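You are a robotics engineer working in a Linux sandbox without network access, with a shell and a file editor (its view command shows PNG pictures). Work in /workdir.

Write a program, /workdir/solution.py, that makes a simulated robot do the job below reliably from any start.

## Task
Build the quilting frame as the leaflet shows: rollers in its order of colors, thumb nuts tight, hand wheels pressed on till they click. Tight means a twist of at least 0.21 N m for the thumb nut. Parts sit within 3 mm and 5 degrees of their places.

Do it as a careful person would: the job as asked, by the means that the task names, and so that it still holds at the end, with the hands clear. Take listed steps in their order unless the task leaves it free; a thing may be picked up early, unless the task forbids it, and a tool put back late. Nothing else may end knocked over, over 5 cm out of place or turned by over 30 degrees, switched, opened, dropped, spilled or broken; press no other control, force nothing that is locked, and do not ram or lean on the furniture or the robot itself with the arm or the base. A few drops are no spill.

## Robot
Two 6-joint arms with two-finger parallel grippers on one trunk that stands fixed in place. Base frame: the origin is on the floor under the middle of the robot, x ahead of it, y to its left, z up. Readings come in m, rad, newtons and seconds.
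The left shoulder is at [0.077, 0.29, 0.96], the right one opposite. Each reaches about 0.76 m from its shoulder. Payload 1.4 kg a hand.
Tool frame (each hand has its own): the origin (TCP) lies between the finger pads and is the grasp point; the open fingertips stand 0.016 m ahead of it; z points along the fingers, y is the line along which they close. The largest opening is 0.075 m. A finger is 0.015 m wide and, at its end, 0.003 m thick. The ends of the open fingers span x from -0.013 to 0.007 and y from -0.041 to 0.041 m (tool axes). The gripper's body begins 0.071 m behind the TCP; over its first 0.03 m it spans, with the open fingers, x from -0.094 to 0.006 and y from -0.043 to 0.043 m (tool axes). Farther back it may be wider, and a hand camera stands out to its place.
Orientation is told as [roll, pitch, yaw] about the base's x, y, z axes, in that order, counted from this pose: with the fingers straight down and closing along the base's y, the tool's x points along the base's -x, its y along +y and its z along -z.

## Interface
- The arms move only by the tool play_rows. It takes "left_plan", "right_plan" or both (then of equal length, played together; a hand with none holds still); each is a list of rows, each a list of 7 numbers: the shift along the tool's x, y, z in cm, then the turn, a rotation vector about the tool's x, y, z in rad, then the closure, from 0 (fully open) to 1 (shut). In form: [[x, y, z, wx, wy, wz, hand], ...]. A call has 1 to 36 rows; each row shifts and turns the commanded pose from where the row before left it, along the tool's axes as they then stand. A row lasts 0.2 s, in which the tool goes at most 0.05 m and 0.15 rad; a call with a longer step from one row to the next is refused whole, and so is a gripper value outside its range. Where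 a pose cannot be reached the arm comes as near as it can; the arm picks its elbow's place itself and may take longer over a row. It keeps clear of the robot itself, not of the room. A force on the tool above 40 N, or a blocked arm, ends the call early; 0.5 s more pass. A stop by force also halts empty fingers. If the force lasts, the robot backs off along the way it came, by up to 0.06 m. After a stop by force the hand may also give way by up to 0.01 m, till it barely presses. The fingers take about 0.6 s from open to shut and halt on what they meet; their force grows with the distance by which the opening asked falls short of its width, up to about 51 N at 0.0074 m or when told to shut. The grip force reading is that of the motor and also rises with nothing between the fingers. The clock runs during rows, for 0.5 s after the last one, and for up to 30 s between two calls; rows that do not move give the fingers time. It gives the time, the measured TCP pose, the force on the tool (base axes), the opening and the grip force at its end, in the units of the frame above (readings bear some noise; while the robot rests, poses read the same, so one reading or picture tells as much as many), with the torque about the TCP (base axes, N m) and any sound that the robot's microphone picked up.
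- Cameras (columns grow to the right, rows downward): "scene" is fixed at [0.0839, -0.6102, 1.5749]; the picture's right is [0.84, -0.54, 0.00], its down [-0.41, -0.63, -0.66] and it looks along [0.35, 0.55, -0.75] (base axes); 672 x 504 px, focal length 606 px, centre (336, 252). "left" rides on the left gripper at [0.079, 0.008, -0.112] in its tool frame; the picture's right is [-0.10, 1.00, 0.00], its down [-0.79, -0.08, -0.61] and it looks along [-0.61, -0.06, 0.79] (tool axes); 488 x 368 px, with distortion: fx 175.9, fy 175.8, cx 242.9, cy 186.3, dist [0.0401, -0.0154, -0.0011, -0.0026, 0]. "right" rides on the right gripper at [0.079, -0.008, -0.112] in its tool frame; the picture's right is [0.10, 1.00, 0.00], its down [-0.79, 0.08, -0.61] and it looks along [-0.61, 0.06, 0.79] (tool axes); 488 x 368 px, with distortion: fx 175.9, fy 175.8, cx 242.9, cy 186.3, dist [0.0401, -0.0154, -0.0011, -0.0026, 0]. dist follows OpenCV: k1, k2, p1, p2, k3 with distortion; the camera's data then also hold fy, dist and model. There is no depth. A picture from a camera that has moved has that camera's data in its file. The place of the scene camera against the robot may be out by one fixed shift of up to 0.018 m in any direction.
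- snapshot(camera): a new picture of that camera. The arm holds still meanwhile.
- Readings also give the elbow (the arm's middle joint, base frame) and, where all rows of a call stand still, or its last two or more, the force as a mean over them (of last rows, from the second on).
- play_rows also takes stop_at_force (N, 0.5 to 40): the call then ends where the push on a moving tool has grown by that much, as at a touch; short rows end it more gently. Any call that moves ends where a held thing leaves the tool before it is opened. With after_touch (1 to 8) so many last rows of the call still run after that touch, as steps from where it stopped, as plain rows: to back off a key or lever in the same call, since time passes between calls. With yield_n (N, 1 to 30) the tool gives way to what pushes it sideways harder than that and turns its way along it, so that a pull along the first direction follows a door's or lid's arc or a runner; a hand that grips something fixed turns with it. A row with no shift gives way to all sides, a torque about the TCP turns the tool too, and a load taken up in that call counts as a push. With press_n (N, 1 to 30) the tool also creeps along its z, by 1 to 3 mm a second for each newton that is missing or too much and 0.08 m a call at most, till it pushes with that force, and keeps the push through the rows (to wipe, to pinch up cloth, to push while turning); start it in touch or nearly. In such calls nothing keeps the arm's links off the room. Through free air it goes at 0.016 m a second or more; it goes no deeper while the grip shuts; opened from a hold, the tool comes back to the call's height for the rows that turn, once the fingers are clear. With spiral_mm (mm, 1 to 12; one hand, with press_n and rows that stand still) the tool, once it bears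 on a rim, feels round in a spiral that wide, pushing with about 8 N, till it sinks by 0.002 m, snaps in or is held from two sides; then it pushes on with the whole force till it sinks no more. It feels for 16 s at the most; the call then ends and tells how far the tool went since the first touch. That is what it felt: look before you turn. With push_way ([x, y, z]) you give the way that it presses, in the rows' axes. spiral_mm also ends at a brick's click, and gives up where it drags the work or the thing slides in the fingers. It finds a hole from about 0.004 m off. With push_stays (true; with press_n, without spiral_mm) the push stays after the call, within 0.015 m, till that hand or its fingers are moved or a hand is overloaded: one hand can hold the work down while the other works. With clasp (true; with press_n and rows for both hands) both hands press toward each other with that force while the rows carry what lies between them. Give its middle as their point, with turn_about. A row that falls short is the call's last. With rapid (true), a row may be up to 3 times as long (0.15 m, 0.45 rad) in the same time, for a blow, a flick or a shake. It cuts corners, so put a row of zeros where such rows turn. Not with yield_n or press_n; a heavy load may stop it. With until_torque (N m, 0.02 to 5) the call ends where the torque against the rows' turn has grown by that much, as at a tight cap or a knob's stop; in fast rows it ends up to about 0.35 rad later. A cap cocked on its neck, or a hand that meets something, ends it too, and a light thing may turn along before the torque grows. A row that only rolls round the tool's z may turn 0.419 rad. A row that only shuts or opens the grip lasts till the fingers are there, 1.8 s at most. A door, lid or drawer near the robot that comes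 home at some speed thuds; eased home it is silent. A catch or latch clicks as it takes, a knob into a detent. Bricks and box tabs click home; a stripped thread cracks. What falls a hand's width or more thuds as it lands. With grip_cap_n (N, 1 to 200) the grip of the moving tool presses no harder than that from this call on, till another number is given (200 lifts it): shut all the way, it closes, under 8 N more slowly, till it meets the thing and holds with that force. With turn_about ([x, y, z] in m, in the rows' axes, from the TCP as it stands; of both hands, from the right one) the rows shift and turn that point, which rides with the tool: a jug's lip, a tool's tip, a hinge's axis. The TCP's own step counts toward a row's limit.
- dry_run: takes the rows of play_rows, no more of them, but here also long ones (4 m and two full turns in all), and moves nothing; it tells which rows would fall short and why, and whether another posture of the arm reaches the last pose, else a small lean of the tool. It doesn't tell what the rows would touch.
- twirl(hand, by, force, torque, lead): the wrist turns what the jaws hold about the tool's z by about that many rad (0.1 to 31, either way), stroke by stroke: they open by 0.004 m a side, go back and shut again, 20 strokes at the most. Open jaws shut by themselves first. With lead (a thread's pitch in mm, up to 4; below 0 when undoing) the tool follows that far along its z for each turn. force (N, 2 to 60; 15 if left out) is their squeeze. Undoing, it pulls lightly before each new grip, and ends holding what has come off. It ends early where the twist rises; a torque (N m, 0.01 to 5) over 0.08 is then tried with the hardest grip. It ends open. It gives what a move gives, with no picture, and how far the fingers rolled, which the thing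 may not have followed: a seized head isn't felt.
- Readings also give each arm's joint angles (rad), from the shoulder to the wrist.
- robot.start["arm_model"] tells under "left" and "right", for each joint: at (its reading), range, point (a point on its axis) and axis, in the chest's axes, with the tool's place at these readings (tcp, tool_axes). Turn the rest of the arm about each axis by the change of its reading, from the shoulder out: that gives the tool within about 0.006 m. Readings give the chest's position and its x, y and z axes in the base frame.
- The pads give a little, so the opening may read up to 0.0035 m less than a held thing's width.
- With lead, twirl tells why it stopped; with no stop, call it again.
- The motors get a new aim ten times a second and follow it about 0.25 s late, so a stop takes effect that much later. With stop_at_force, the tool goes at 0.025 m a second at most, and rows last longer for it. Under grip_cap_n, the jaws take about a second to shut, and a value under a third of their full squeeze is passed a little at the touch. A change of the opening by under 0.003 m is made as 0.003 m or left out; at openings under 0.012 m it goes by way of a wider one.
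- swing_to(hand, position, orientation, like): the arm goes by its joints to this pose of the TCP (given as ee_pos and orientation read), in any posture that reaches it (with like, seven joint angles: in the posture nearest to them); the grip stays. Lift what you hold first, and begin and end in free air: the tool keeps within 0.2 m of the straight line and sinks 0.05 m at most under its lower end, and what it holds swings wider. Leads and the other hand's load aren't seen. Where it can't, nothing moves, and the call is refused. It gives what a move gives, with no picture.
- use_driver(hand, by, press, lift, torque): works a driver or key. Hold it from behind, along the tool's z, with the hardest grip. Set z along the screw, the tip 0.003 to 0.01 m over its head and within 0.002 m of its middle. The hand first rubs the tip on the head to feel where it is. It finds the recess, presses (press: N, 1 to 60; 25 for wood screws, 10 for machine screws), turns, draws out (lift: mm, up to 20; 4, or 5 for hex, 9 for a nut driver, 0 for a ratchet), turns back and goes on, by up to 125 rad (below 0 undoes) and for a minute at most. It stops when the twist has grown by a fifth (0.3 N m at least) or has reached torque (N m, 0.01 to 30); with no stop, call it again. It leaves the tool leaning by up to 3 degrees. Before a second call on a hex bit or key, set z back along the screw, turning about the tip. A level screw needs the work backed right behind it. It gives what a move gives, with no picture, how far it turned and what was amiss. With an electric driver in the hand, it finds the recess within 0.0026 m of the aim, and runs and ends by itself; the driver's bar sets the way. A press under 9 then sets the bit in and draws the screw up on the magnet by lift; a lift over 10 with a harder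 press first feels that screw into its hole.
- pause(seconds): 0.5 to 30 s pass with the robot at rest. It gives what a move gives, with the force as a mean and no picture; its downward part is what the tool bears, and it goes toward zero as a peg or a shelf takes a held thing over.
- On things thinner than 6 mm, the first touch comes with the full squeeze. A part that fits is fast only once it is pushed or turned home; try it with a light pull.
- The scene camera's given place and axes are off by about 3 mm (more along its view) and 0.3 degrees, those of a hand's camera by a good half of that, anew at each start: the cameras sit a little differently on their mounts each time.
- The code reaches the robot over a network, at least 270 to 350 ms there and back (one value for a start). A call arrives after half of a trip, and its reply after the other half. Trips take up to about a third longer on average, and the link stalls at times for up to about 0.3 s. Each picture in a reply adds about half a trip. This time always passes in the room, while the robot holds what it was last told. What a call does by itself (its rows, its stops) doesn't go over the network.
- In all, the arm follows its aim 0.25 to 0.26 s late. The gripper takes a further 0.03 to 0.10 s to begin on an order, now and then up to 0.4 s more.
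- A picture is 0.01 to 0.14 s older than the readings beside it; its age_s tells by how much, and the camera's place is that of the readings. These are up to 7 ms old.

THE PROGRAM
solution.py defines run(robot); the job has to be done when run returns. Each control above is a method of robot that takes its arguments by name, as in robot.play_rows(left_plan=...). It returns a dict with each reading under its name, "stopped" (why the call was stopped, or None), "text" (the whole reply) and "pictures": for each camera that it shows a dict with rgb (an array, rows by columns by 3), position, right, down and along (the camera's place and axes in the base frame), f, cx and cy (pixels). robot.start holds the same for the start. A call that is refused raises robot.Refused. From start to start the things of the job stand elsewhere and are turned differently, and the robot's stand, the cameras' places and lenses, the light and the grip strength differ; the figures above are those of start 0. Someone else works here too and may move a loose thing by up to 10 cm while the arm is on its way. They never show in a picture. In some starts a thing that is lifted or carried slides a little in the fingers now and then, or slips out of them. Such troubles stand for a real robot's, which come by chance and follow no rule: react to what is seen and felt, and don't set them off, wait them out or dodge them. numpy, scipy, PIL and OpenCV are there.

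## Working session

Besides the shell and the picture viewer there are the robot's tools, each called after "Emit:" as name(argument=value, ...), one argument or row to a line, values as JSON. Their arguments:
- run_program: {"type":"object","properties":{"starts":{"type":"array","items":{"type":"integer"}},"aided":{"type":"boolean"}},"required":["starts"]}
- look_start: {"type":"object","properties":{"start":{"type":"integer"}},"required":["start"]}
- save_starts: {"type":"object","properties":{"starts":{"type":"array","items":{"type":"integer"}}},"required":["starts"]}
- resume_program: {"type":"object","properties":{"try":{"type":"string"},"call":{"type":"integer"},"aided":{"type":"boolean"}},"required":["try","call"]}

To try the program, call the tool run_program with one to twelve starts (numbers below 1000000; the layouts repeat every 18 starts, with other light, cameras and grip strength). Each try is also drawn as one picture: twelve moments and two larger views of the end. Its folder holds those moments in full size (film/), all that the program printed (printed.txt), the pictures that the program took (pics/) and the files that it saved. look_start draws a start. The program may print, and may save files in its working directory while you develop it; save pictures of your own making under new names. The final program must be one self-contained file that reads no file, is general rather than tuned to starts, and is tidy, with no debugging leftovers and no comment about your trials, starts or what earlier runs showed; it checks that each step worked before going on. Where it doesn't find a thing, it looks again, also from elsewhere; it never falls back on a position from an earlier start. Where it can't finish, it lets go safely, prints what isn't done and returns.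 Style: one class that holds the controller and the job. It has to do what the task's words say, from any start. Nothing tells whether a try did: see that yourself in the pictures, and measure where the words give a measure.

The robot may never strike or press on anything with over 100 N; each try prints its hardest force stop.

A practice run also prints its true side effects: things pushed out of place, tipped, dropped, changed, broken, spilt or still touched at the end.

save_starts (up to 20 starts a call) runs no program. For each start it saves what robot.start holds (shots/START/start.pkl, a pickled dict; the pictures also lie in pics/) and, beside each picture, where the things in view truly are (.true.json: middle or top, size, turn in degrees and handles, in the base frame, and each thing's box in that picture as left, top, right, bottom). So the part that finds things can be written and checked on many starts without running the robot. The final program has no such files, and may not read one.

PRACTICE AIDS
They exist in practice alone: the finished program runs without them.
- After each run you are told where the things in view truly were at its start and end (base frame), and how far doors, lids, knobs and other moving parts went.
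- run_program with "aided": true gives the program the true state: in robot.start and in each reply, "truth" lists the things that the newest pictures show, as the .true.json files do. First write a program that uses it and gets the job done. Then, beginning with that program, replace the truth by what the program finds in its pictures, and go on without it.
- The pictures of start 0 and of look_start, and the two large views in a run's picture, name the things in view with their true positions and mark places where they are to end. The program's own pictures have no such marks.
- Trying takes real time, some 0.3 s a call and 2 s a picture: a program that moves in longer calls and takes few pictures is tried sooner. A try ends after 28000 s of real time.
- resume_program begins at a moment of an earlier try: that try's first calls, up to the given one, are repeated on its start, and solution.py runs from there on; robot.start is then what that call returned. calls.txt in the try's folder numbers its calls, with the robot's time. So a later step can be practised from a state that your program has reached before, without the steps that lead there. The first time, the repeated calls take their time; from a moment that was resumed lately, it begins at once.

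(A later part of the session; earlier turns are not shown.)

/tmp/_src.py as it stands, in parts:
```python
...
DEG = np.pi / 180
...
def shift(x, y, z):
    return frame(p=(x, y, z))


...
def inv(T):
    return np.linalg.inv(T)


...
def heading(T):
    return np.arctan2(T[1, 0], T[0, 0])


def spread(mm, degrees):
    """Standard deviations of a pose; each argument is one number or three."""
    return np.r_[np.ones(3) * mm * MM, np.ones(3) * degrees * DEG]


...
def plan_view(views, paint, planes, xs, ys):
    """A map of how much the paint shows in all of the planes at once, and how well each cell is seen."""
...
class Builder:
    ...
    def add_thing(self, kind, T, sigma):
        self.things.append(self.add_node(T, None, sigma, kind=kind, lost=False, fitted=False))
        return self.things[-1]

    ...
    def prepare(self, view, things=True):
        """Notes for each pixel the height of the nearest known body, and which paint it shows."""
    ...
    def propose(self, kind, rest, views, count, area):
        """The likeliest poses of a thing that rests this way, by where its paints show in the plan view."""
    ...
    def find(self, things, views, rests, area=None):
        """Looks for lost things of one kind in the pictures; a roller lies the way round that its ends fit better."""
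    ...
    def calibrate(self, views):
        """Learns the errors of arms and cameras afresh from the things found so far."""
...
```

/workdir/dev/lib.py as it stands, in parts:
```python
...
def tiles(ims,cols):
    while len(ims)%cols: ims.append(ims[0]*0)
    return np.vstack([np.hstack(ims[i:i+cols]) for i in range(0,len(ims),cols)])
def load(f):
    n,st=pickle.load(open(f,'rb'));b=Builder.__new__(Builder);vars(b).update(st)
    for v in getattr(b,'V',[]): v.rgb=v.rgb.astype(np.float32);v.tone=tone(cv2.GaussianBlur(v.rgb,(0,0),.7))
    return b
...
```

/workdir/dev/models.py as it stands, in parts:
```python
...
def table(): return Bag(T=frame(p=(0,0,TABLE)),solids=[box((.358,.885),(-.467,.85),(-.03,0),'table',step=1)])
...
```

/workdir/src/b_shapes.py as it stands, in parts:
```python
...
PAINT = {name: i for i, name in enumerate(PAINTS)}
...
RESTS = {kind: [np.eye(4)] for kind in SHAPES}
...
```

```bash
cd /workdir && cat dev/harness.py dev/mk.sh dev/x1.py dev/x2.py dev/t8.py dev/lib.py dev/s1.py dev/mont.py
```

```text
# ================= dev harness
import pickle, time, json, os
np.set_printoptions(precision=2, suppress=True, linewidth=200)
U = np.array([1e3]*3+[180/np.pi]*3)
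LOG = open('log.txt', 'w')
def log(*a): print(*a, file=LOG, flush=True)
KIND = {'frame base':'base','side cheek':'cheek','cap rail':'rail','washer':'washer','hand wheel':'wheel','thumb nut':'nut'}
def true_pose(t):
    k = KIND.get(t['name'], t['name'].split()[0]); c = t['centre']
    T = shift(c[0], c[1], t['foot_top_z'][0]) @ turn(Z, (t['yaw']+90)*DEG)
    if k in COLORS: T = shift(*c) @ turn(Z, (t['yaw']+90)*DEG) @ shift(.0065, 0, 0)
    return k, T
class Proxy:
    def __init__(s, r, n=0): s.r = r; s.n = n; s.start = r.start; s.Refused = r.Refused; s.truth = r.start.get('truth'); s.rec = []
    def __getattr__(s, name):
        f = getattr(s.r, name)
        def call(**kw):
            s.n += 1; r = f(**kw)
            if r.get('truth'): s.truth = r['truth']
            s.rec.append((s.n, name, kw, {k: v for k, v in r.items() if k != 'pictures'}))
            extra = {k: v for k, v in r.items() if 'sound' in k or 'heard' in k}
            if r.get('stopped') or extra: log('   !!', s.n, name, r.get('stopped'), extra)
            return r
        return call
class Dev(Builder):
    save_views = True
    def __getstate__(s): return {k: v for k, v in vars(s).items() if k not in ('robot',)}
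    def say(s, *a): log(f'[{s.robot.n} t={s.reply.get("t",0):.0f} w={time.time()-T0:.0f}]', *a)
    def checkpoint(s, name):
        s.say('CHECKPOINT', name); st = s.__getstate__(); st['reply'] = {k: v for k, v in s.reply.items() if k != 'pictures'}
        pickle.dump((s.robot.n, st), open(f'ck_{name}.pkl', 'wb'))
    def snap(s, arm=None):
        v = super().snap(arm); v.n = s.robot.n; v.truth = s.robot.truth; return v
    def absorb(s, view, camera, *a):
        A = s.pose(camera); held = [(a.held, a.held.T) for a in s.arms.values() if a.held]
        super().absorb(view, camera, *a)
        s.say('look', view.n, view.arm.name if view.arm else 'scene', 'jump', gap(view.T, A)*U, ' '.join('%s%.0f/%.0f' % (t.kind[:2], t.match*10, t.shown) for t in s.things if not t.lost and t.shown > 3),
              *['held moved %s' % (gap(t.T, T)*U) for t, T in held])
        if s.save_views:
            k = 2; im = cv2.resize(view.rgb[..., ::-1].astype(np.uint8), None, fx=k, fy=k, interpolation=cv2.INTER_CUBIC)
            for e, r in view.edges:
                for p, x in zip((e.pixels+.5)*k-.5, np.abs(r)):
                    if abs(p).max() < 5000: cv2.circle(im, tuple(np.rint(p*8).astype(int)), 6, (0,255,0) if x < .5 else (0,255,255) if x < 1 else (0,0,255), -1, cv2.LINE_AA, 3)
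            cv2.imwrite(f'o{view.n:04d}.jpg', im[::-1, ::-1] if view.arm else im, [1, 88])
    def steer(s, moves, **o):
        r = super().steer(moves, **o)
        for arm, T in moves:
            s.say('  steer', arm.name[0], 'err', gap(s.pose(arm.tool), T)*U, 'lead', np.rint((posture(arm.foot, arm.command)-arm.angles)*1e3).astype(int), 'F', s.reply[arm.name+'_ft_force'], 'z %.1f' % ((s.pose(arm.tool)[2,3]-TABLE)*1e3))
        return r
    def set_jaws(s, openings, **o):
        super().set_jaws(openings, **o)
        s.say('  jaws', [(a.name[0], round(w, 4), a.opening, s.reply[a.name+'_gripper_force']) for a, w in openings])
    def compare(s, thing):
        c = [true_pose(t) + (t,) for t in s.robot.truth or []]; c = [x for x in c if x[0] == thing.kind]
        if c:
            P = s.pose(thing); _, T, t = min(c, key=lambda x: norm(x[1][:3,3]-P[:3,3]))
            s.say('  truth', thing.kind, 'belief-true', (P[:3,3]-T[:3,3])*1e3, 'yaw %.1f' % (heading(P)/DEG), {k: v for k, v in t.items() if k not in ('box','size','name')})
    def aided_survey(s, turned):
        s.table = make_table(turn(Z, -45*DEG*turned) @ shift(0, 0, TABLE))
        views = [s.snap()]
        for name, spots in (('right', [(.44,-.34,-10),(.46,-.08,20)]), ('left', [(.44,.1,-10),(.46,.34,10)])):
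            arm = s.arms[name]
            if turned: arm = s.arms['right']; spots = [(x,min(y,.22),a+30*(y>0)) for x,y,a in spots]
            s.park(s.other(arm))
            for x, y, a in spots:
                s.travel(arm, s.table.T @ pointing((x,y,.19), a*DEG, 10*DEG)); views.append(s.snap(arm))
            s.park(arm)
        views.append(s.snap())
        seen = {(t['name'], tuple(t['centre'])): t for v in views for t in v.truth}; ws = []; sig = spread(1, 1)*RESTING
        for t in seen.values():
            k, T = true_pose(t)
            if k not in SHAPES or T[2,3] > .8: continue
            s.add_thing(k, T, sig)
            if k == 'washer': ws.append(T[:2,3]); wy = t['yaw']
        R = [t.T for t in s.things if t.kind in COLORS]
        s.add_thing('cradle', frame(R[0][:3,:3], np.r_[np.mean(R, 0)[:2,3], TABLE]), 2*sig)
        s.add_thing('strip', shift(*np.mean(ws, 0), TABLE) @ turn(Z, wy*DEG), sig)
        for v in views[::-1]+views[1:]: s.study(v)
        s.say([t.kind for t in s.things])
def make_table(T):
    lean = shift(.693,-.075,0) @ turn(Y, 21*DEG)
    return Bag(T=T, solid=box((.358,.885),(-.467,.85),(-.03,0),'table',T), fence=[box((-.3,.35),(.44,1),(-.5,.31),'unknown'), box((0,.1),both(.215),(0,.33),'unknown',lean)])
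T0 = time.time()
def begin(robot, ck=None):
    if ck:
        n, st = pickle.load(open(ck, 'rb')); b = Dev.__new__(Dev); vars(b).update(st); b.robot = Proxy(robot, n); return b
    return Dev(Proxy(robot))
def run(robot):
    import traceback
    b = begin(robot, CK)
    try: script(b)
    except Exception: log(traceback.format_exc()); print(traceback.format_exc()[-700:])
    finally: pickle.dump(b.robot.rec, open('rec.pkl', 'wb'))
#!/bin/bash
# mk.sh script.py [checkpoint]  -> solution.py (dev build)
cd /workdir; cat src/[a-y]_*.py dev/harness.py $1 > solution.py
if [ -n "$2" ]; then echo "CK='/workdir/$2'" >> solution.py; python3 - <<P
import pickle,numpy
print('call',pickle.load(open('/workdir/$2','rb'))[0])
P
else echo "CK=None" >> solution.py; fi; python3 -m py_compile solution.py
def script(b):
    s=b.robot.start['pictures']['scene']
    turned=any(t['name']=='frame base' and t['centre'][1]<-.2 for t in b.robot.truth)
    b.aided_survey(turned);b.checkpoint('survey')
    base=[t for t in b.things if t.kind=='base'][0]
    cheeks=sorted([t for t in b.things if t.kind=='cheek'],key=lambda t:norm(t.T[:3,3]-base.T[:3,3]))
    for t,y in zip(cheeks,(.1,-.1)):
        seat=shift(0,y,BOARD_TOP)
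        plan=b.plan_carry('cheek',t.T,base.T@seat,(0,0,.1),b.obstacles([t]));arm=plan.arm
        b.say('plan',arm.name,plan.merit,plan.grasp[:3,3],np.arccos(-plan.grasp[2,2])/DEG)
        b.take(t,plan);b.compare(t)
        target=lambda:b.tool_for(arm,base.T@seat@plan.goal)
        b.travel(arm,shift(0,0,.105)@target());b.look(arm);b.compare(t);b.compare(base)
        b.descend(arm,target,[.1,.096,.093]);b.look(arm);b.compare(t)
        b.descend(arm,target,[.091,.089,.087,.085,.082,.079,.075]);b.look(arm);b.compare(t)
        b.descend(arm,target,[.065,.05,.035,.02,.01,.004,.001]);b.look(arm);b.compare(t)
        b.release(arm,None,base.T@seat@plan.goal)
        b.glide([(arm,shift(0,0,.07)@b.pose(arm.tool))],still=1);b.look(arm);b.compare(t);b.compare(base)
    b.checkpoint('cheeks')
def script(b):
    V=[b.snap()];b.find_table(V)
    b.table.fence.append(box((b.table.near+.32,1),both(.3,-.075),(0,.3),'unknown'))
    V+=b.sweep(np.array([-20,15,-20,20,-15,10])*DEG)
    b.table.fence.pop()
    for v in V: v.rgb=v.rgb.astype(np.uint8);v.tone=None;v.shares=None;v.cover=None
    b.V=V;b.checkpoint('sweep')
from lib import *
for d in sys.argv[1:]:
    b=load(d+'/ck_sweep.pkl');V=b.V;b.untaught=[n.T for n in b.nodes],b.cov.copy();TT=[true_pose(t) for v in V for t in v.truth];print('==',d);t00=time.time()
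    for group in ([('base',1)],[('leaflet',1),('orange',1),('blue',1),('cheek',2),('rail',2)],[('cradle',1),('white',1),('strip',1),('wheel',3),('nut',4),('washer',4)]):
        for k,n in group:
            th=[b.add_thing(k,np.eye(4),spread(1,1)) for _ in range(n)]
            for t in th: t.lost=True
            t0=time.time();b.offers=[];K={t.kind:t for t in b.things};b.find_cradle(th[0],V) if k=='cradle' else b.find(th,V,RESTS[k],(K['strip'].T,(.11,.008)) if k=='washer' else (K['cradle'].T,(.03,.07)) if k=='white' else None);err=[]
            for t in th:
                c=[T for kk,T in TT if kk==k]
                if t.lost: err.append('LOST')
                elif c and min(norm(T[:3,3]-t.T[:3,3]) for T in c)<.03: T=min(c,key=lambda T:norm(T[:3,3]-t.T[:3,3]));err.append('%.0f'%(1e3*norm(T[:3,3]-t.T[:3,3]))+('/%.0f'%((heading(inv(T)@t.T))/DEG) if k in COLORS+('base',) else ''))
                else: err.append('(%.3f %.3f %.0f)'%(*t.T[:2,3],heading(t.T)/DEG))
            (k in ('leaflet','cradle','white','wheel','washer') or 'LOST' in err) and print(k,' '.join(err),'|',' '.join('%.0f'%(o.merit*100)+('m%.0f'%o.margin if k in COLORS else '') for o in b.offers[:n+1]),end=' ;; ')
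        b.calibrate(V);print('<',''.join('01'[v.settled] for v in V),end='> ')
    print('%.0fs'%(time.time()-t00))
    cv2.imwrite('v/s%s.png'%d.split('start')[1],tiles([cv2.resize(overlay(v),(732,552)) for v in V[1:7]],3))
import sys,os,pickle,glob,time,json
os.environ.setdefault('OPENBLAS_NUM_THREADS','1')
def source(): return ''.join(open(f).read() for f in sorted(glob.glob('/workdir/src/[a-y]_*.py')))
for _f in sorted(glob.glob('/workdir/src/[a-y]_*.py'))[:3]: pass
open('/tmp/_src.py','w').write(source());exec(compile(source(),'/tmp/_src.py','exec'))
np.set_printoptions(precision=3,suppress=True,linewidth=190)
def snaps(f):
    out=[];last=None
    for e in pickle.load(open(f,'rb')):
        if e[0]=='move': last=e[4]
        else: out.append((e[2],e[3]['pictures'][e[2]],last,e[1]))
    return out
def truth(st):
    seen={}
    for c in ('scene','left','right'):
        for t in json.load(open(f'/workdir/shots/{st%18}/pics/000_{c}.true.json'))['things']: seen[(t['name'],tuple(t['centre']),t['yaw'])]=1
    return list(seen)
MOUNT=pickle.load(open('/workdir/dev/mount.pkl','rb'))
def bgr(v,s=1): return cv2.resize(v.rgb[...,::-1].astype(np.uint8),None,fx=s,fy=s,interpolation=cv2.INTER_CUBIC)
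def dots(im,uv,s,col,r=1):
    for p in (np.asarray(uv)+.5)*s-.5:
        if abs(p).max()<5000: cv2.circle(im,tuple(np.rint(p*8).astype(int)),int(8*r),col,-1,cv2.LINE_AA,3)
def up(im,v): return im[::-1,::-1].copy() if v.size[1]==368 else im
class Fake:
    def __init__(s,start): s.start=start
def overlay(v,s=2):
    im=bgr(v,s)
    for e,r in v.edges:
        for lo,hi,c in ((0,.5,(0,255,0)),(.5,1,(0,255,255)),(1,99,(0,0,255))): dots(im,e.pixels[(abs(r)>=lo)&(abs(r)<hi)],s,c)
    return up(im,v)
def from_truth(b,st,sig=spread(1,1)):
    ws=[];rot=turn(Z,45*DEG) if st%18==11 else np.eye(4)
    for n,c,y in truth(st):
        k={'frame base':'base','side cheek':'cheek','cap rail':'rail','washer':'washer','hand wheel':'wheel','thumb nut':'nut'}.get(n,n.split()[0])
        T=shift(c[0],c[1],TABLE)@turn(Z,(y+90)*DEG)
        if k=='blue': b.add_thing('cradle',T@shift(.0065,0,0),3*sig*RESTING)
        if k in COLORS: T=T@shift(.0065,0,CRADLE_AXIS)
        if k=='washer': T=T@shift(0,0,RIB_TOP);ws.append(c[:2]);wy=y
        b.add_thing(k,T,sig*RESTING)
    if len(ws)==4: b.add_thing('strip',shift(*np.mean(ws,0),TABLE)@turn(Z,wy*DEG),sig*RESTING)
    b.table=Bag(solid=box((.358,.885),(-.467,.85),(TABLE-.03,TABLE),'table',inv(rot)))
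def feed(b,c,p,r):
    v=make_view(p);b.reply=r
    for arm in b.arms.values():
        a=posture(arm.foot,v.T@inv(arm.mount) if arm.name==c else b.reading(arm));arm.play=np.clip(arm.play-(a-arm.angles),-BACKLASH,BACKLASH);arm.angles=a;arm.opening=r[arm.name+'_opening']
    if c!='scene': b.forget_slack(b.arms[c])
    cam=b.scene if c=='scene' else b.arms[c].lens;T0=b.pose(cam);b.absorb(v,cam);v.jump=gap(v.T,T0);return v
Fake.snapshot=lambda s,camera:s.start
def tiles(ims,cols):
    while len(ims)%cols: ims.append(ims[0]*0)
    return np.vstack([np.hstack(ims[i:i+cols]) for i in range(0,len(ims),cols)])
def load(f):
    n,st=pickle.load(open(f,'rb'));b=Builder.__new__(Builder);vars(b).update(st)
    for v in getattr(b,'V',[]): v.rgb=v.rgb.astype(np.float32);v.tone=tone(cv2.GaussianBlur(v.rgb,(0,0),.7))
    return b
KIND={'frame base':'base','side cheek':'cheek','cap rail':'rail','washer':'washer','hand wheel':'wheel','thumb nut':'nut'}
def true_pose(t):
    k=KIND.get(t['name'],t['name'].split()[0]);c=t['centre']
    T=shift(c[0],c[1],t['foot_top_z'][0])@turn(Z,(t['yaw']+90)*DEG)
    if k in COLORS: T=shift(*c)@turn(Z,(t['yaw']+90)*DEG)@shift(.0065,0,0)
    return k,T
from lib import *
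# feasibility study
def rate(root,kind,T,rise,bodies,gap_=.007):
    g=GRASPS[kind];P=T@TWINS[kind][None]@g.poses[:,None]
    q=posture(root,P);c=np.minimum(comfort(q),comfort(posture(root,shift(*rise)@P)))
    m=np.minimum(c,1);ok=c>.2
    if ok.any(): m[ok]=np.minimum(m[ok],room(root,q[ok],g.width+2*gap_,bodies+[(T,SHAPES[kind])]))
    return m.max(1)
def best(kind,T0,T1,b0,b1,rise,up=(0,0,.07)):
    out=[]
    for a in ARMS:
        root=shift(0,0,.96)@SHOULDER[a]
        p=rate(root,kind,T0,(0,0,.07),b0);d=rate(root,kind,T1,rise,b1,.005);m=np.minimum(p,d);i=np.argmax(m-GRASPS[kind].cost*.3)
        out.append('%s %.1f(%.1f,%.1f)'%(a[0],max(m[i],-.9),max(p.max(),-.9),max(d.max(),-.9)))
    return ' '.join(out)
for st in map(int,sys.argv[3].split(",")):
    b=Builder(Fake(pickle.load(open(f'shots/{st}/start.pkl','rb'))));from_truth(b,st)
    B=[t for t in b.things if t.kind=='base']
    if not B: print(st,'no base');continue
    B=B[0];y0=heading(B.T)
    if st!=11 and sys.argv[1]!='0': B.T=shift(float(sys.argv[1]),B.T[1,3],TABLE)@turn(Z,float(sys.argv[2])*DEG)
    def put(t,G,rise):
        o=[(u.T,SHAPES[u.kind]) for u in b.things if u is not t]
        s=best(t.kind,t.T,G,o,o,rise);t.T=G;return s
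    def kinds(k): return sorted([t for t in b.things if t.kind==k],key=lambda t:norm(t.T[:2,3]-B.T[:2,3]))
    print('--',st,B.T[:2,3],'%.0f'%(y0/DEG))
    print('  cheek',[put(t,B.T@shift(0,y,BOARD_TOP),(0,0,.1)) for t,y in zip(kinds('cheek'),(.1,-.1))])
    print('  roll',[put(t,B.T@shift(x,0,.0665)@turn(Z,90*DEG),(0,0,.06)) for c,x in zip(COLORS,NOTCHES) for t in kinds(c)])
    print('  rail',[put(t,B.T@shift(0,y,.073),(0,0,.05)) for t,y in zip(kinds('rail'),(.1,-.1))])
    S=[(.093,-.1),(.093,.1),(-.093,-.1),(-.093,.1)]
    print('  wash',[put(t,B.T@shift(x,y,.097),(0,0,.03)) for t,(x,y) in zip(kinds('washer'),S)])
    print('  nut',[put(t,B.T@shift(x,y,.1),(0,0,.03)) for t,(x,y) in zip(kinds('nut'),[S[1],S[0],S[3],S[2]])])
import sys,cv2,numpy as np,glob,os
def mont(files,out='v/a.png',cols=3,scale=1.0,flip=True):
    ims=[]
    for f in files:
        im=cv2.imread(f) if isinstance(f,str) else f
        if flip and im.shape[0]==368: im=im[::-1,::-1].copy()
        im=cv2.resize(im,(int(488*scale),int(368*scale)),interpolation=cv2.INTER_CUBIC)
        if isinstance(f,str): cv2.putText(im,os.path.basename(f)[:-4],(5,18),0,.55,(0,255,255),1)
        ims.append(im)
    while len(ims)%cols: ims.append(ims[0]*0)
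    cv2.imwrite(out,np.vstack([np.hstack(ims[i:i+cols]) for i in range(0,len(ims),cols)]))
if __name__=='__main__':
    d=sys.argv[1];cols=int(sys.argv[2]);sc=float(sys.argv[3])
    fs=[f for p in sys.argv[4:] for f in sorted(glob.glob(f'{d}/pics/{p}*.png'))]
    mont(fs,cols=cols,scale=sc)
```

View /workdir/start0/pics/000_scene.png

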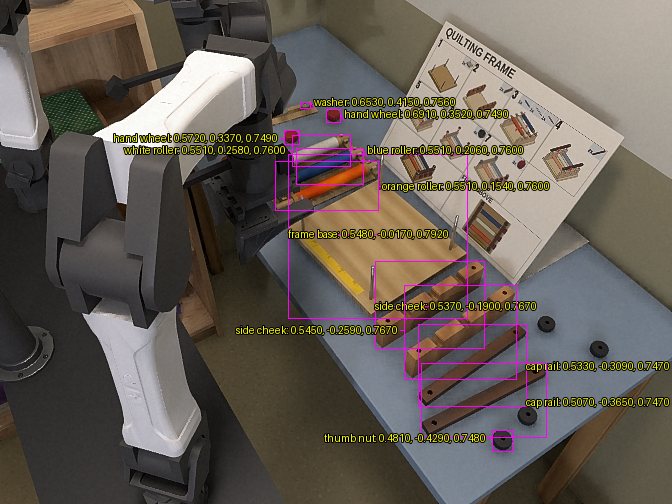

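```bash
cd /workdir && ls runs/009_start11 runs/009_start11/pics | head -40 && python3 dev/mont.py runs/009_start11 3 1.2 0 && python3 -c "
import cv2;print(cv2.imread('v/a.png').shape)"
```

```text
runs/009_start11:
calls.txt
ck_sweep.pkl
film
film.png
log.txt
pics
printed.txt
rec.pkl
solution.py

runs/009_start11/pics:
000_left.json
000_left.png
000_right.json
000_right.png
000_scene.json
000_scene.png
001_scene.json
001_scene.png
005_right.json
005_right.png
007_right.json
007_right.png
010_right.json
010_right.png
012_right.json
012_right.png
015_right.json
015_right.png
017_right.json
017_right.png
018_scene.json
018_scene.png
(1764, 1755, 3)
```

View /workdir/v/a.png

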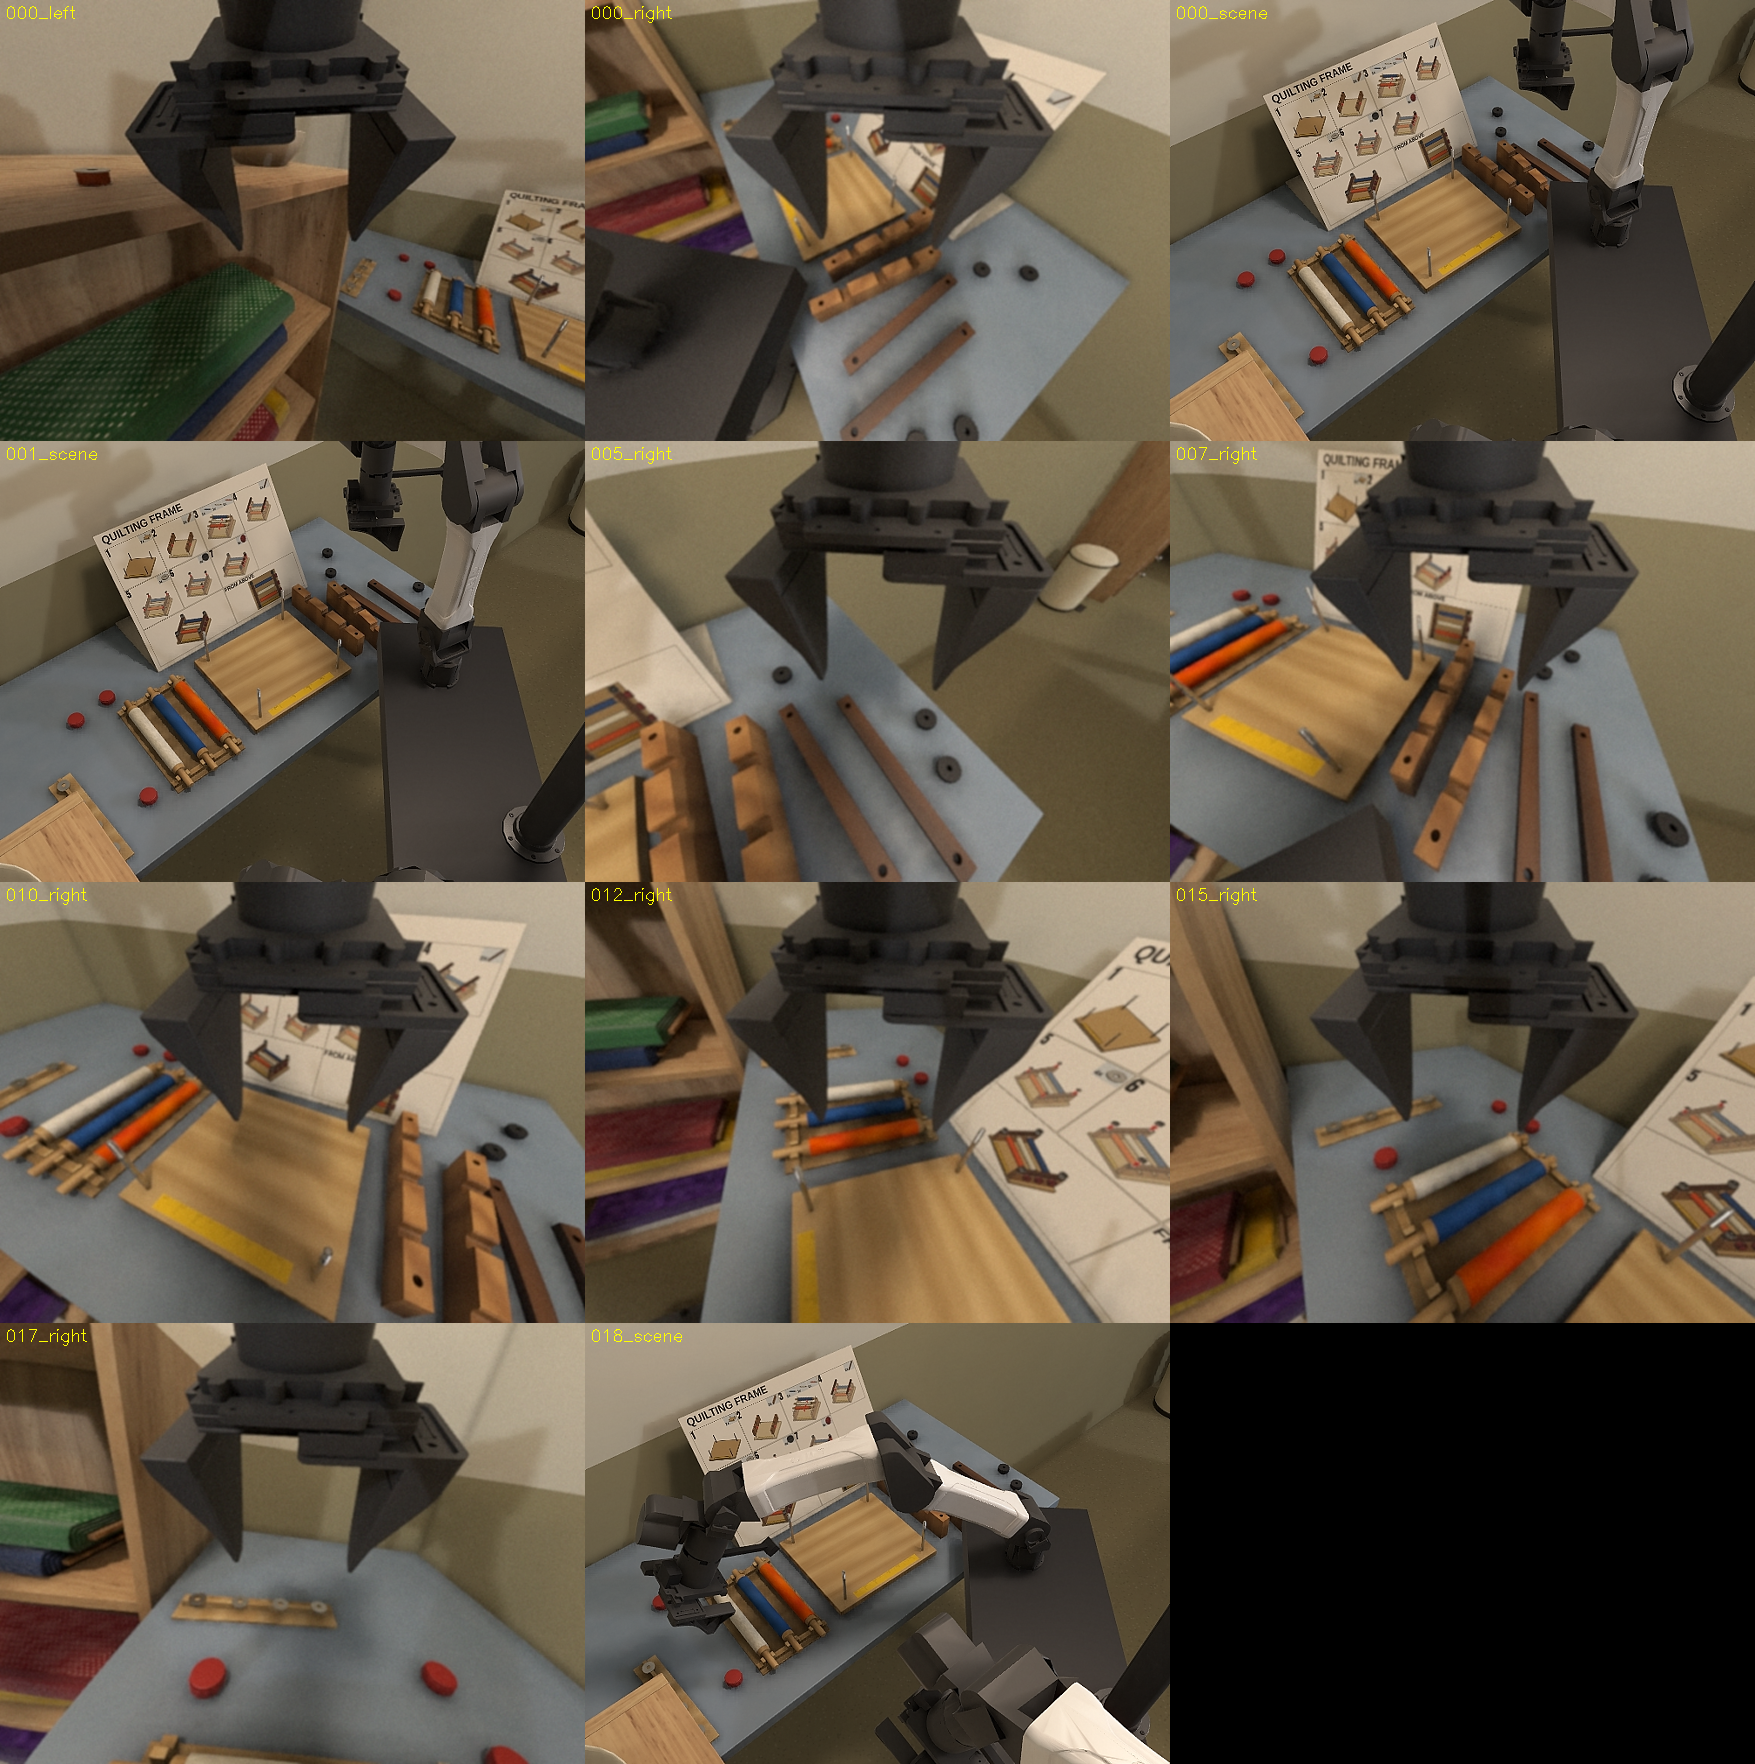

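```bash
cd /workdir && cat > dev/t10.py <<'E'
from lib import *
ims=[]
for d in sys.argv[1:]:
    b=load(d+'/ck_sweep.pkl');V=b.V;b.untaught=[n.T for n in b.nodes],b.cov.copy()
    t=b.add_thing('base',np.eye(4),spread(1,1));t.lost=True;b.find([t],V,RESTS['base']);b.calibrate(V)
    t=b.add_thing('leaflet',np.eye(4),spread(1,1));t.lost=True
    for v in V: b.prepare(v)
    print(d,[(round(m,2),(inv(b.table.T)@T)[:2,3],round(heading(inv(b.table.T)@T)/DEG)) for m,T in b.propose('leaflet',np.eye(4),V,3,None)])
    b.find([t],V,RESTS['leaflet'])
    print('   ',[(round(o.match,2),(inv(b.table.T)@o.T)[:2,3],round(heading(inv(b.table.T)@o.T)/DEG)) for o in b.offers])
    xs,ys=np.arange(.3,1,.003),np.arange(-.56,.66,.003)
    sh=[plan_view(V,PAINT[p],[b.table.T@shift(0,0,.008)],xs,ys)[0] for p in ('table','pine','white')]
    ims.append(np.uint8(255*np.dstack(sh))[::-1,::-1])
cv2.imwrite('v/a.png',tiles(ims,4))
E
python3 dev/t10.py runs/009_start11 runs/010_start{18,19,24,27,28,30,35}
```

```text
runs/009_start11 [(np.float64(0.53), array([ 0.795, -0.494]), 90), (np.float64(0.53), array([ 0.825, -0.494]), 90), (np.float64(0.53), array([ 0.774, -0.494]), 90)]
    [(np.float64(0.27), array([ 0.798, -0.47 ]), 89), (np.float64(0.19), array([ 0.825, -0.494]), 90)]
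runs/010_start18 [(np.float64(0.48), array([ 0.689, -0.005]), 3), (np.float64(0.46), array([0.689, 0.019]), 0), (np.float64(0.46), array([ 0.725, -0.026]), -177)]
    [(np.float64(0.57), array([ 0.695, -0.003]), 2), (np.float64(0.55), array([ 0.696, -0.002]), 2)]
runs/010_start19 [(np.float64(0.49), array([ 0.685, -0.065]), 0), (np.float64(0.47), array([ 0.685, -0.044]), 0), (np.float64(0.46), array([ 0.685, -0.086]), 0)]
    [(np.float64(0.53), array([ 0.691, -0.066]), 1), (np.float64(0.53), array([ 0.691, -0.066]), 1)]
runs/010_start24 [(np.float64(0.54), array([ 0.681, -0.077]), 0), (np.float64(0.51), array([ 0.681, -0.056]), 0), (np.float64(0.5), array([ 0.681, -0.098]), 0)]
    [(np.float64(0.71), array([ 0.689, -0.079]), 0), (np.float64(0.68), array([ 0.689, -0.079]), 0)]
runs/010_start27 [(np.float64(0.47), array([ 0.68 , -0.089]), 0), (np.float64(0.45), array([ 0.68 , -0.059]), 0), (np.float64(0.44), array([ 0.68 , -0.038]), 0)]
    [(np.float64(0.6), array([ 0.685, -0.092]), 0), (np.float64(0.57), array([ 0.685, -0.093]), 0)]
runs/010_start28 [(np.float64(0.52), array([ 0.684, -0.071]), 0), (np.float64(0.49), array([ 0.684, -0.05 ]), 0), (np.float64(0.47), array([ 0.684, -0.092]), 0)]
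    [(np.float64(0.67), array([ 0.693, -0.074]), 0), (np.float64(0.63), array([ 0.693, -0.074]), 0)]
runs/010_start30 [(np.float64(0.55), array([ 0.689, -0.08 ]), 0), (np.float64(0.51), array([ 0.689, -0.059]), 0), (np.float64(0.5), array([ 0.689, -0.101]), 0)]
    [(np.float64(0.8), array([ 0.693, -0.08 ]), 0), (np.float64(0.8), array([ 0.693, -0.08 ]), 0)]
runs/010_start35 [(np.float64(0.49), array([ 0.678, -0.065]), 0), (np.float64(0.47), array([ 0.675, -0.044]), 0), (np.float64(0.46), array([ 0.675, -0.02 ]), 0)]
    [(np.float64(0.58), array([ 0.681, -0.067]), 0), (np.float64(0.57), array([ 0.682, -0.067]), 0)]
```

View /workdir/v/a.png

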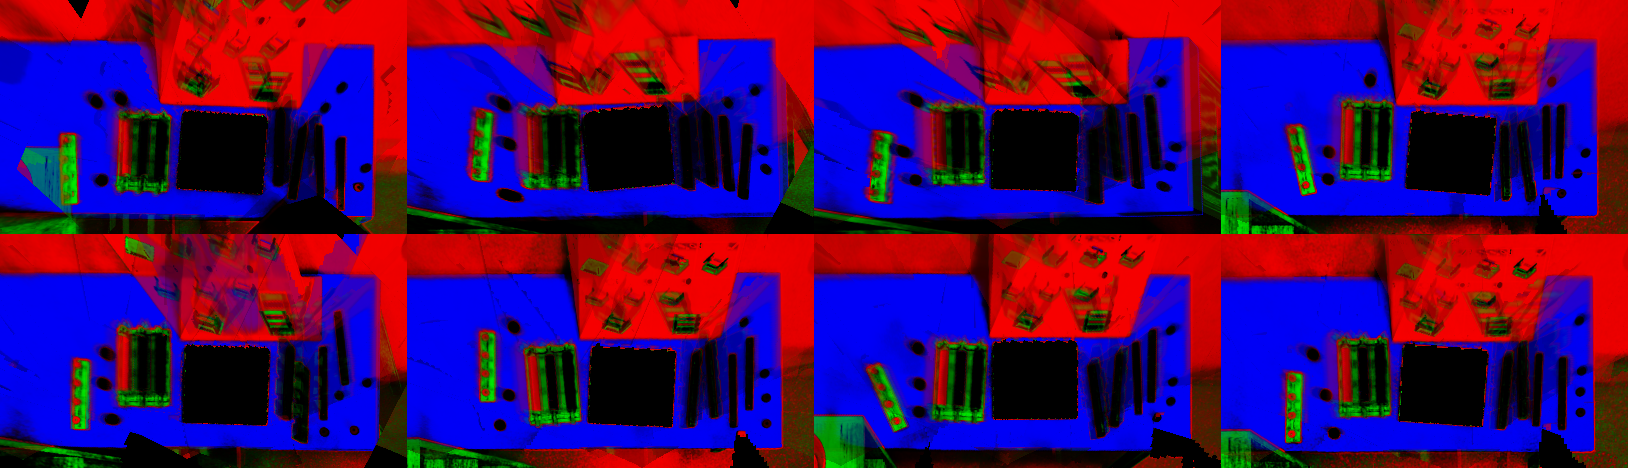

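```bash
cd /workdir && cut -c1-210 runs/008_start0/log.txt | sed -n '12,75p'; python3 - <<'E'
import pickle
r=pickle.load(open('/workdir/runs/008_start0/rec.pkl','rb'))
for x in r:
    if x[1]=='play_rows' and x[3]['right_gripper_force']>30: print(x[3].keys()); print(x[3]['text'][:900]); break
E
```

```text
[13 t=31 w=18] ['base', 'cheek', 'rail', 'cheek', 'rail', 'orange', 'white', 'blue', 'washer', 'washer', 'washer', 'washer', 'wheel', 'wheel', 'wheel', 'nut', 'cradle', 'strip']
[13 t=31 w=18] CHECKPOINT survey
[13 t=31 w=18] plan right 0.7835094317299534 [-0.    0.    0.04] 50.00000000000001
[15 t=39 w=21] look 15 right jump [ 1.61  0.11 -1.37  0.06 -0.06 -0.25] ba7/240 ch7/90 ra10/40 ch8/156 ra7/75 or9/41 wh7/4 bl10/16
[17 t=42 w=22]   steer r err [-0.09  0.88  0.68  0.11 -0.18  0.17] lead [  1   8  -8 -12  -7  -5] F [-1.6, -0.5, 2.5] z 75.3
[18 t=42 w=23] look 18 right jump [ 0.41 -0.02  0.21  0.09 -0.02  0.06] ba6/263 ch5/141 ch8/178 ra9/32 or9/20 bl7/8 cr7/3
[19 t=43 w=24]   steer r err [-3.77 -0.43 -2.71 -0.08  0.58  0.07] lead [  0   8  -5 -16  -7  -5] F [-0.5, 0.2, 1.8] z 53.9
[20 t=44 w=24]   steer r err [-0.48  0.42  0.    0.01  0.3   0.06] lead [  0   8  -2 -25  -9  -4] F [-1.7, -0.8, 2.5] z 41.6
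[21 t=46 w=25]   steer r err [-1.16 -0.55 -1.01  0.09  0.03 -0.07] lead [  1   8  -4 -16  -9  -1] F [-0.1, 0.5, 3.6] z 37.6
[22 t=47 w=26]   jaws [('r', 0, 0.0197, 51.1)]
[24 t=49 w=28] look 24 right jump [-0.99  0.32 -1.53 -0.06  0.19  0.07] ba7/135 ch10/56 ra9/7 ch8/160 ra7/78 or9/45 bl7/14 cr6/7 held moved [ 0.16  0.04 -0.23 -0.11 -0.22  0.1 ]
[24 t=49 w=29]   truth cheek belief-true [-0.59 -1.27  2.21] yaw 2.5 {'centre': [0.533, -0.19, 0.831], 'yaw': -87.0, 'tilt': 1, 'foot_top_z': [0.801, 0.86]}
[26 t=55 w=36] look 26 right jump [-0.28  0.04 -1.77 -0.3   0.31  0.2 ] ba7/127 ch9/55 or10/19 wh6/121 bl10/95 wa6/12 wa7/11 wh6/40 wh6/23 st9/61 held moved [0.04 0.01 0.01 0.   0.02 0.02]
[26 t=55 w=36]   truth cheek belief-true [-1.16 -1.48  4.93] yaw 5.3 {'centre': [0.536, 0.08, 0.883], 'yaw': -85.0, 'tilt': 2, 'foot_top_z': [0.851, 0.914]}
[26 t=55 w=36]   truth base belief-true [ 0.32 -0.1  -0.01] yaw 4.3 {'centre': [0.548, -0.017, 0.792], 'yaw': -86.0, 'tilt': 0, 'foot_top_z': [0.74, 0.845]}
[27 t=57 w=37]   steer r err [-5.17 -4.07 -6.84 -0.97  1.49  0.16] lead [  1   6 -12 -29 -20  -7] F [3.8, 3.1, -1.4] z 148.9
[28 t=58 w=38]   steer r err [-0.57 -0.22 -0.16  0.23  0.05 -0.19] lead [  2   9 -14 -19 -18   0] F [-1.6, -1.1, -0.3] z 151.6
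[29 t=59 w=39]   steer r err [ 0.45  0.53 -0.44  0.26 -0.26 -0.01] lead [  2  10 -19  -7 -18   4] F [-6.1, -6.2, -1.9] z 148.3
[30 t=59 w=40] look 30 right jump [ 0.72 -1.24  0.2   0.   -0.08 -0.18] ba7/129 ch9/55 or10/13 wh6/119 bl9/82 wa4/7 wa6/11 wh3/43 wh5/26 cr7/5 st8/56 held moved [ 0.06  0.03  0.02 -0.02  0.03  0.01]
[30 t=59 w=40]   truth cheek belief-true [-0.   -0.98  1.84] yaw 4.1 {'centre': [0.544, 0.084, 0.88], 'yaw': -86.0, 'tilt': 1, 'foot_top_z': [0.851, 0.909]}
[31 t=61 w=41]   steer r err [-0.1  -0.13  0.23 -0.02 -0.21 -0.07] lead [  1  10 -13   7 -10   3] F [-1.9, -4.1, -0.2] z 146.8
[32 t=62 w=42]   steer r err [-0.91 -0.96 -0.21 -0.27  0.05 -0.07] lead [  1  11 -16   2  -4   4] F [0.2, 0.0, 0.1] z 144.4
[33 t=63 w=43]   steer r err [-0.69 -0.78 -1.35 -0.45  0.26 -0.09] lead [  0   5  -5 -22   6   5] F [-6.3, -7.4, -1.8] z 141.3
[34 t=64 w=44]   steer r err [-1.51 -1.74 -3.44 -0.57  0.38 -0.1 ] lead [ -1  -1   0 -21   7   4] F [2.9, 3.0, 0.3] z 137.2
[35 t=65 w=45]   steer r err [-0.97 -2.54 -3.02 -0.37  0.25 -0.15] lead [ -1   3 -10 -16   7   2] F [3.7, 4.0, -0.3] z 134.6
[36 t=66 w=46]   steer r err [-0.89 -1.53 -0.73 -0.21  0.36  0.02] lead [  1   6  -8 -24   4   3] F [-4.2, -4.3, -1.4] z 133.9
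[37 t=67 w=47]   steer r err [-1.26 -1.18 -2.89 -0.31  0.46  0.07] lead [  1   4   0 -25   0   1] F [0.1, -0.4, 0.6] z 127.7
[38 t=67 w=48] look 38 right jump [ 0.14  0.38  0.17  0.09  0.05 -0.03] ba7/126 ch9/55 or9/36 wh5/112 bl9/110 wa5/8 wa6/11 wh7/31 wh6/26 cr6/5 st8/55 held moved [ 0.01  0.02  0.01 -0.02 -0.    0.01]
[38 t=67 w=48]   truth cheek belief-true [-0.12 -0.51  1.43] yaw 4.4 {'centre': [0.54, 0.083, 0.857], 'yaw': -85.0, 'tilt': 1, 'foot_top_z': [0.829, 0.886]}
[39 t=69 w=49]   steer r err [-1.26 -0.79 -1.52 -0.16  0.49  0.07] lead [  2   3   5 -32  -8   6] F [-0.4, -0.4, 1.1] z 119.1
[40 t=70 w=50]   steer r err [-1.33 -0.54 -2.36 -0.11  0.43  0.11] lead [  2   3   2 -32  -9   7] F [0.4, 1.4, 0.7] z 103.2
[41 t=71 w=51]   steer r err [-1.53 -0.1  -1.91 -0.19  0.37  0.11] lead [  1   2   5 -37 -10   9] F [-0.2, -1.0, 1.3] z 88.7
[42 t=72 w=52]   steer r err [-1.38 -0.32 -1.52 -0.22  0.29  0.19] lead [  2   4   2 -37 -12   5] F [-2.1, -3.1, 0.3] z 74.1
[43 t=73 w=53]   steer r err [-1.16 -0.29 -1.59 -0.02  0.09  0.2 ] lead [  0   7  -6 -26 -14   2] F [0.2, 0.0, 0.6] z 64.0
[44 t=74 w=54]   steer r err [-0.34 -0.07 -0.82 -0.06  0.03  0.13] lead [  1   6  -8 -26 -14  -3] F [-6.6, -6.2, -0.4] z 58.8
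[45 t=75 w=55]   steer r err [ 0.54  0.18 -0.01 -0.06 -0.13  0.03] lead [  0   4  -5 -25 -12  -5] F [-5.7, -4.7, 0.2] z 56.6
[46 t=75 w=56] look 46 right jump [ 0.08  0.05 -0.36 -0.01 -0.03 -0.02] ba7/138 ch8/60 or5/41 wh8/42 bl9/36 wa5/5 wa7/6 cr4/89 st8/24 held moved [-0.01 -0.08 -0.01  0.01 -0.   -0.01]
[46 t=75 w=56]   truth cheek belief-true [ 0.2  -1.09  0.84] yaw 4.3 {'centre': [0.542, 0.084, 0.786], 'yaw': -85.0, 'tilt': 0, 'foot_top_z': [0.758, 0.814]}
[47 t=78 w=58]   jaws [('r', 0.03, 0.0298, 0.1)]
[49 t=80 w=60] look 49 right jump [ 0.36 -0.7  -1.15 -0.13  0.16 -0.06] ba7/166 ch7/100 or7/69 wh5/113 bl9/116 wa6/6 wa7/10 wh7/26 wh6/26 cr8/64 st8/48
[49 t=80 w=60]   truth cheek belief-true [-1.11 -0.05 -0.01] yaw 4.6 {'centre': [0.542, 0.083, 0.785], 'yaw': -85.0, 'tilt': 0, 'foot_top_z': [0.758, 0.813]}
[49 t=80 w=60]   truth base belief-true [ 0.35 -0.22 -0.01] yaw 4.3 {'centre': [0.548, -0.017, 0.792], 'yaw': -86.0, 'tilt': 0, 'foot_top_z': [0.74, 0.845]}
[49 t=80 w=60] plan right 0.7919004623281137 [-0.    0.    0.04] 25.000000000000004
[51 t=85 w=63] look 51 right jump [ 0.3   0.55 -0.54 -0.07  0.15 -0.22] ba8/200 ch9/45 ra7/94 ch8/154 ra7/98
[53 t=88 w=64]   steer r err [-1.59 -1.18 -0.88  0.    0.25 -0.06] lead [  3   6   0 -13   4   8] F [-1.2, 0.5, 2.6] z 75.6
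[54 t=88 w=64] look 54 right jump [ 0.16  0.86  1.09  0.02 -0.07  0.04] ba7/200 ch9/37 ra6/110 ch8/171 ra7/107
[55 t=90 w=65]   steer r err [-3.28 -0.4  -0.93  0.02  0.56  0.19] lead [  3   8  -2 -16  -3  -1] F [-0.3, 0.0, 2.6] z 57.1
[56 t=91 w=66]   steer r err [-1.77  0.47 -1.65  0.03  0.39  0.24] lead [  0   5   3 -17  -4  -5] F [0.4, -0.9, 3.0] z 41.0
[57 t=92 w=66]   steer r err [-1.47  0.42 -2.12  0.07  0.05  0.1 ] lead [  2   6  -5  -7  -7 -10] F [0.1, 0.1, 1.2] z 37.5
[58 t=94 w=67]   jaws [('r', 0, 0.0197, 50.8)]
[60 t=95 w=70] look 60 right jump [-0.39  0.53 -1.13 -0.04  0.15 -0.08] ba8/210 ch9/48 ra8/101 ch8/148 ra7/102 held moved [ 0.54  0.25 -0.51  0.12 -0.05 -0.29]
[60 t=95 w=70]   truth cheek belief-true [-0.5  -0.23  2.31] yaw 3.3 {'centre': [0.543, -0.258, 0.831], 'yaw': -87.0, 'tilt': 1, 'foot_top_z': [0.802, 0.86]}
[62 t=100 w=74] look 62 right jump [-0.27  0.76 -1.09  0.02  0.    0.18] ba9/85 ch7/156 ra8/96 ch8/144 ra8/64 or1/22 wh9/30 bl5/66 wh6/25 cr7/14 st9/13 held moved [ 0.1   0.06 -0.02 -0.03  0.05  0.1 ]
[62 t=100 w=74]   truth cheek belief-true [-0.05 -0.15  2.45] yaw 4.9 {'centre': [0.551, -0.119, 0.887], 'yaw': -85.0, 'tilt': 1, 'foot_top_z': [0.857, 0.917]}
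[62 t=100 w=74]   truth base belief-true [ 0.21 -0.25 -0.02] yaw 4.3 {'centre': [0.548, -0.017, 0.792], 'yaw': -86.0, 'tilt': 0, 'foot_top_z': [0.74, 0.845]}
[63 t=101 w=75]   steer r err [-2.4   0.14 -0.72  0.31  0.62  0.26] lead [  3   6  -3 -16 -16 -10] F [-1.7, -1.1, 0.5] z 154.4
[64 t=102 w=76]   steer r err [-2.9  -0.8  -3.97  0.03  0.82  0.16] lead [  6   5  -7 -15 -19 -11] F [2.0, 0.8, -0.3] z 147.2
[65 t=103 w=76]   steer r err [-1.23 -0.6  -0.71 -0.41  0.21 -0.4 ] lead [  1   3  -2 -21  -8  -5] F [-3.1, -1.9, -1.3] z 147.4
[66 t=103 w=77] look 66 right jump [ 0.6  -1.15  0.61 -0.01 -0.13 -0.22] ba9/91 ch8/137 ra9/97 ch8/146 ra8/58 or2/4 wh9/26 bl8/41 wh7/25 cr7/12 held moved [ 0.1   0.03  0.01 -0.02  0.04  0.1 ]
[66 t=103 w=77]   truth cheek belief-true [-0.5  -0.57  0.31] yaw 3.6 {'centre': [0.556, -0.119, 0.879], 'yaw': -86.0, 'tilt': 0, 'foot_top_z': [0.851, 0.907]}
[67 t=105 w=78]   steer r err [-0.37 -1.58 -0.92 -0.05  0.05 -0.55] lead [  4   7  -3 -14   4   8] F [0.5, -0.4, 0.0] z 145.2
[68 t=106 w=79]   steer r err [-0.58  0.93  0.07 -0.05 -0.06 -0.03] lead [  1   8  -5 -13   8  11] F [-2.4, -0.5, 1.0] z 144.2
[69 t=107 w=80]   steer r err [-1.28  0.02 -3.14 -0.08  0.16  0.11] lead [  1   9 -14  -3   7  10] F [1.8, 2.0, -0.8] z 138.9
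[70 t=108 w=81]   steer r err [-0.67 -0.3  -1.32  0.03  0.11  0.16] lead [ -1  11 -17   2   4   6] F [-1.5, 0.2, -0.6] z 138.8
dict_keys(['stopped', 'text', 't', 'left_ee_pos', 'left_orientation', 'left_ft_force', 'left_mean force', 'left_wrist_torque', 'left_opening', 'left_gripper_force', 'left_joint angles', 'left_elbow', 'right_ee_pos', 'right_orientation', 'right_ft_force', 'right_mean force', 'right_wrist_torque', 'right_opening', 'right_gripper_force', 'right_joint angles', 'right_elbow', "right joints allow a turn about the tool's z of", 'chest position', 'chest axes', 'truth'])
t: 47.1
left_ee_pos: [0.2816, 0.3004, 0.9802]
left_orientation: [0.003, -0.269, 0.012]
left_ft_force: [0.3, -0.1, 0.5]
left_mean force: [0.9, 0.4, 0.05]
left_wrist_torque: [-0.01, -0.02, 0.06]
left_opening: 0.075
left_gripper_force: 0.1
left_joint angles: [0.0, -0.274, 0.0, 2.047, 1.1, 1.578, 0.012]
left_elbow: [0.008, 0.3001, 1.2141]
right_ee_pos: [0.5376, -0.1907, 0.7744]
right_orientation: [-0.061, -0.847, 0.105]
right_ft_force: [-3.7, -0.8, 3.3]
right_mean force: [-2.9, -0.73, 3.0]
right_wrist_torque: [0.02, 0.21, 0.04]
right_opening: 0.0197
right_gripper_force: 51.1
right_joint angles: [0.279, 0.681, 0.0, 2.032, -0.403, 1.763, 0.119]
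right_elbow: [0.2389, -0.2489, 1.165]
right joints allow a turn about the tool's z of: [1.92, -2.094]
chest position: [-0.0001, -0.0002, 0.9599]
chest axes: [[1.0, 0.0, 0.0], [0.0, 1.0, 0.0], [0.0, 0.0, 1.0]]
```

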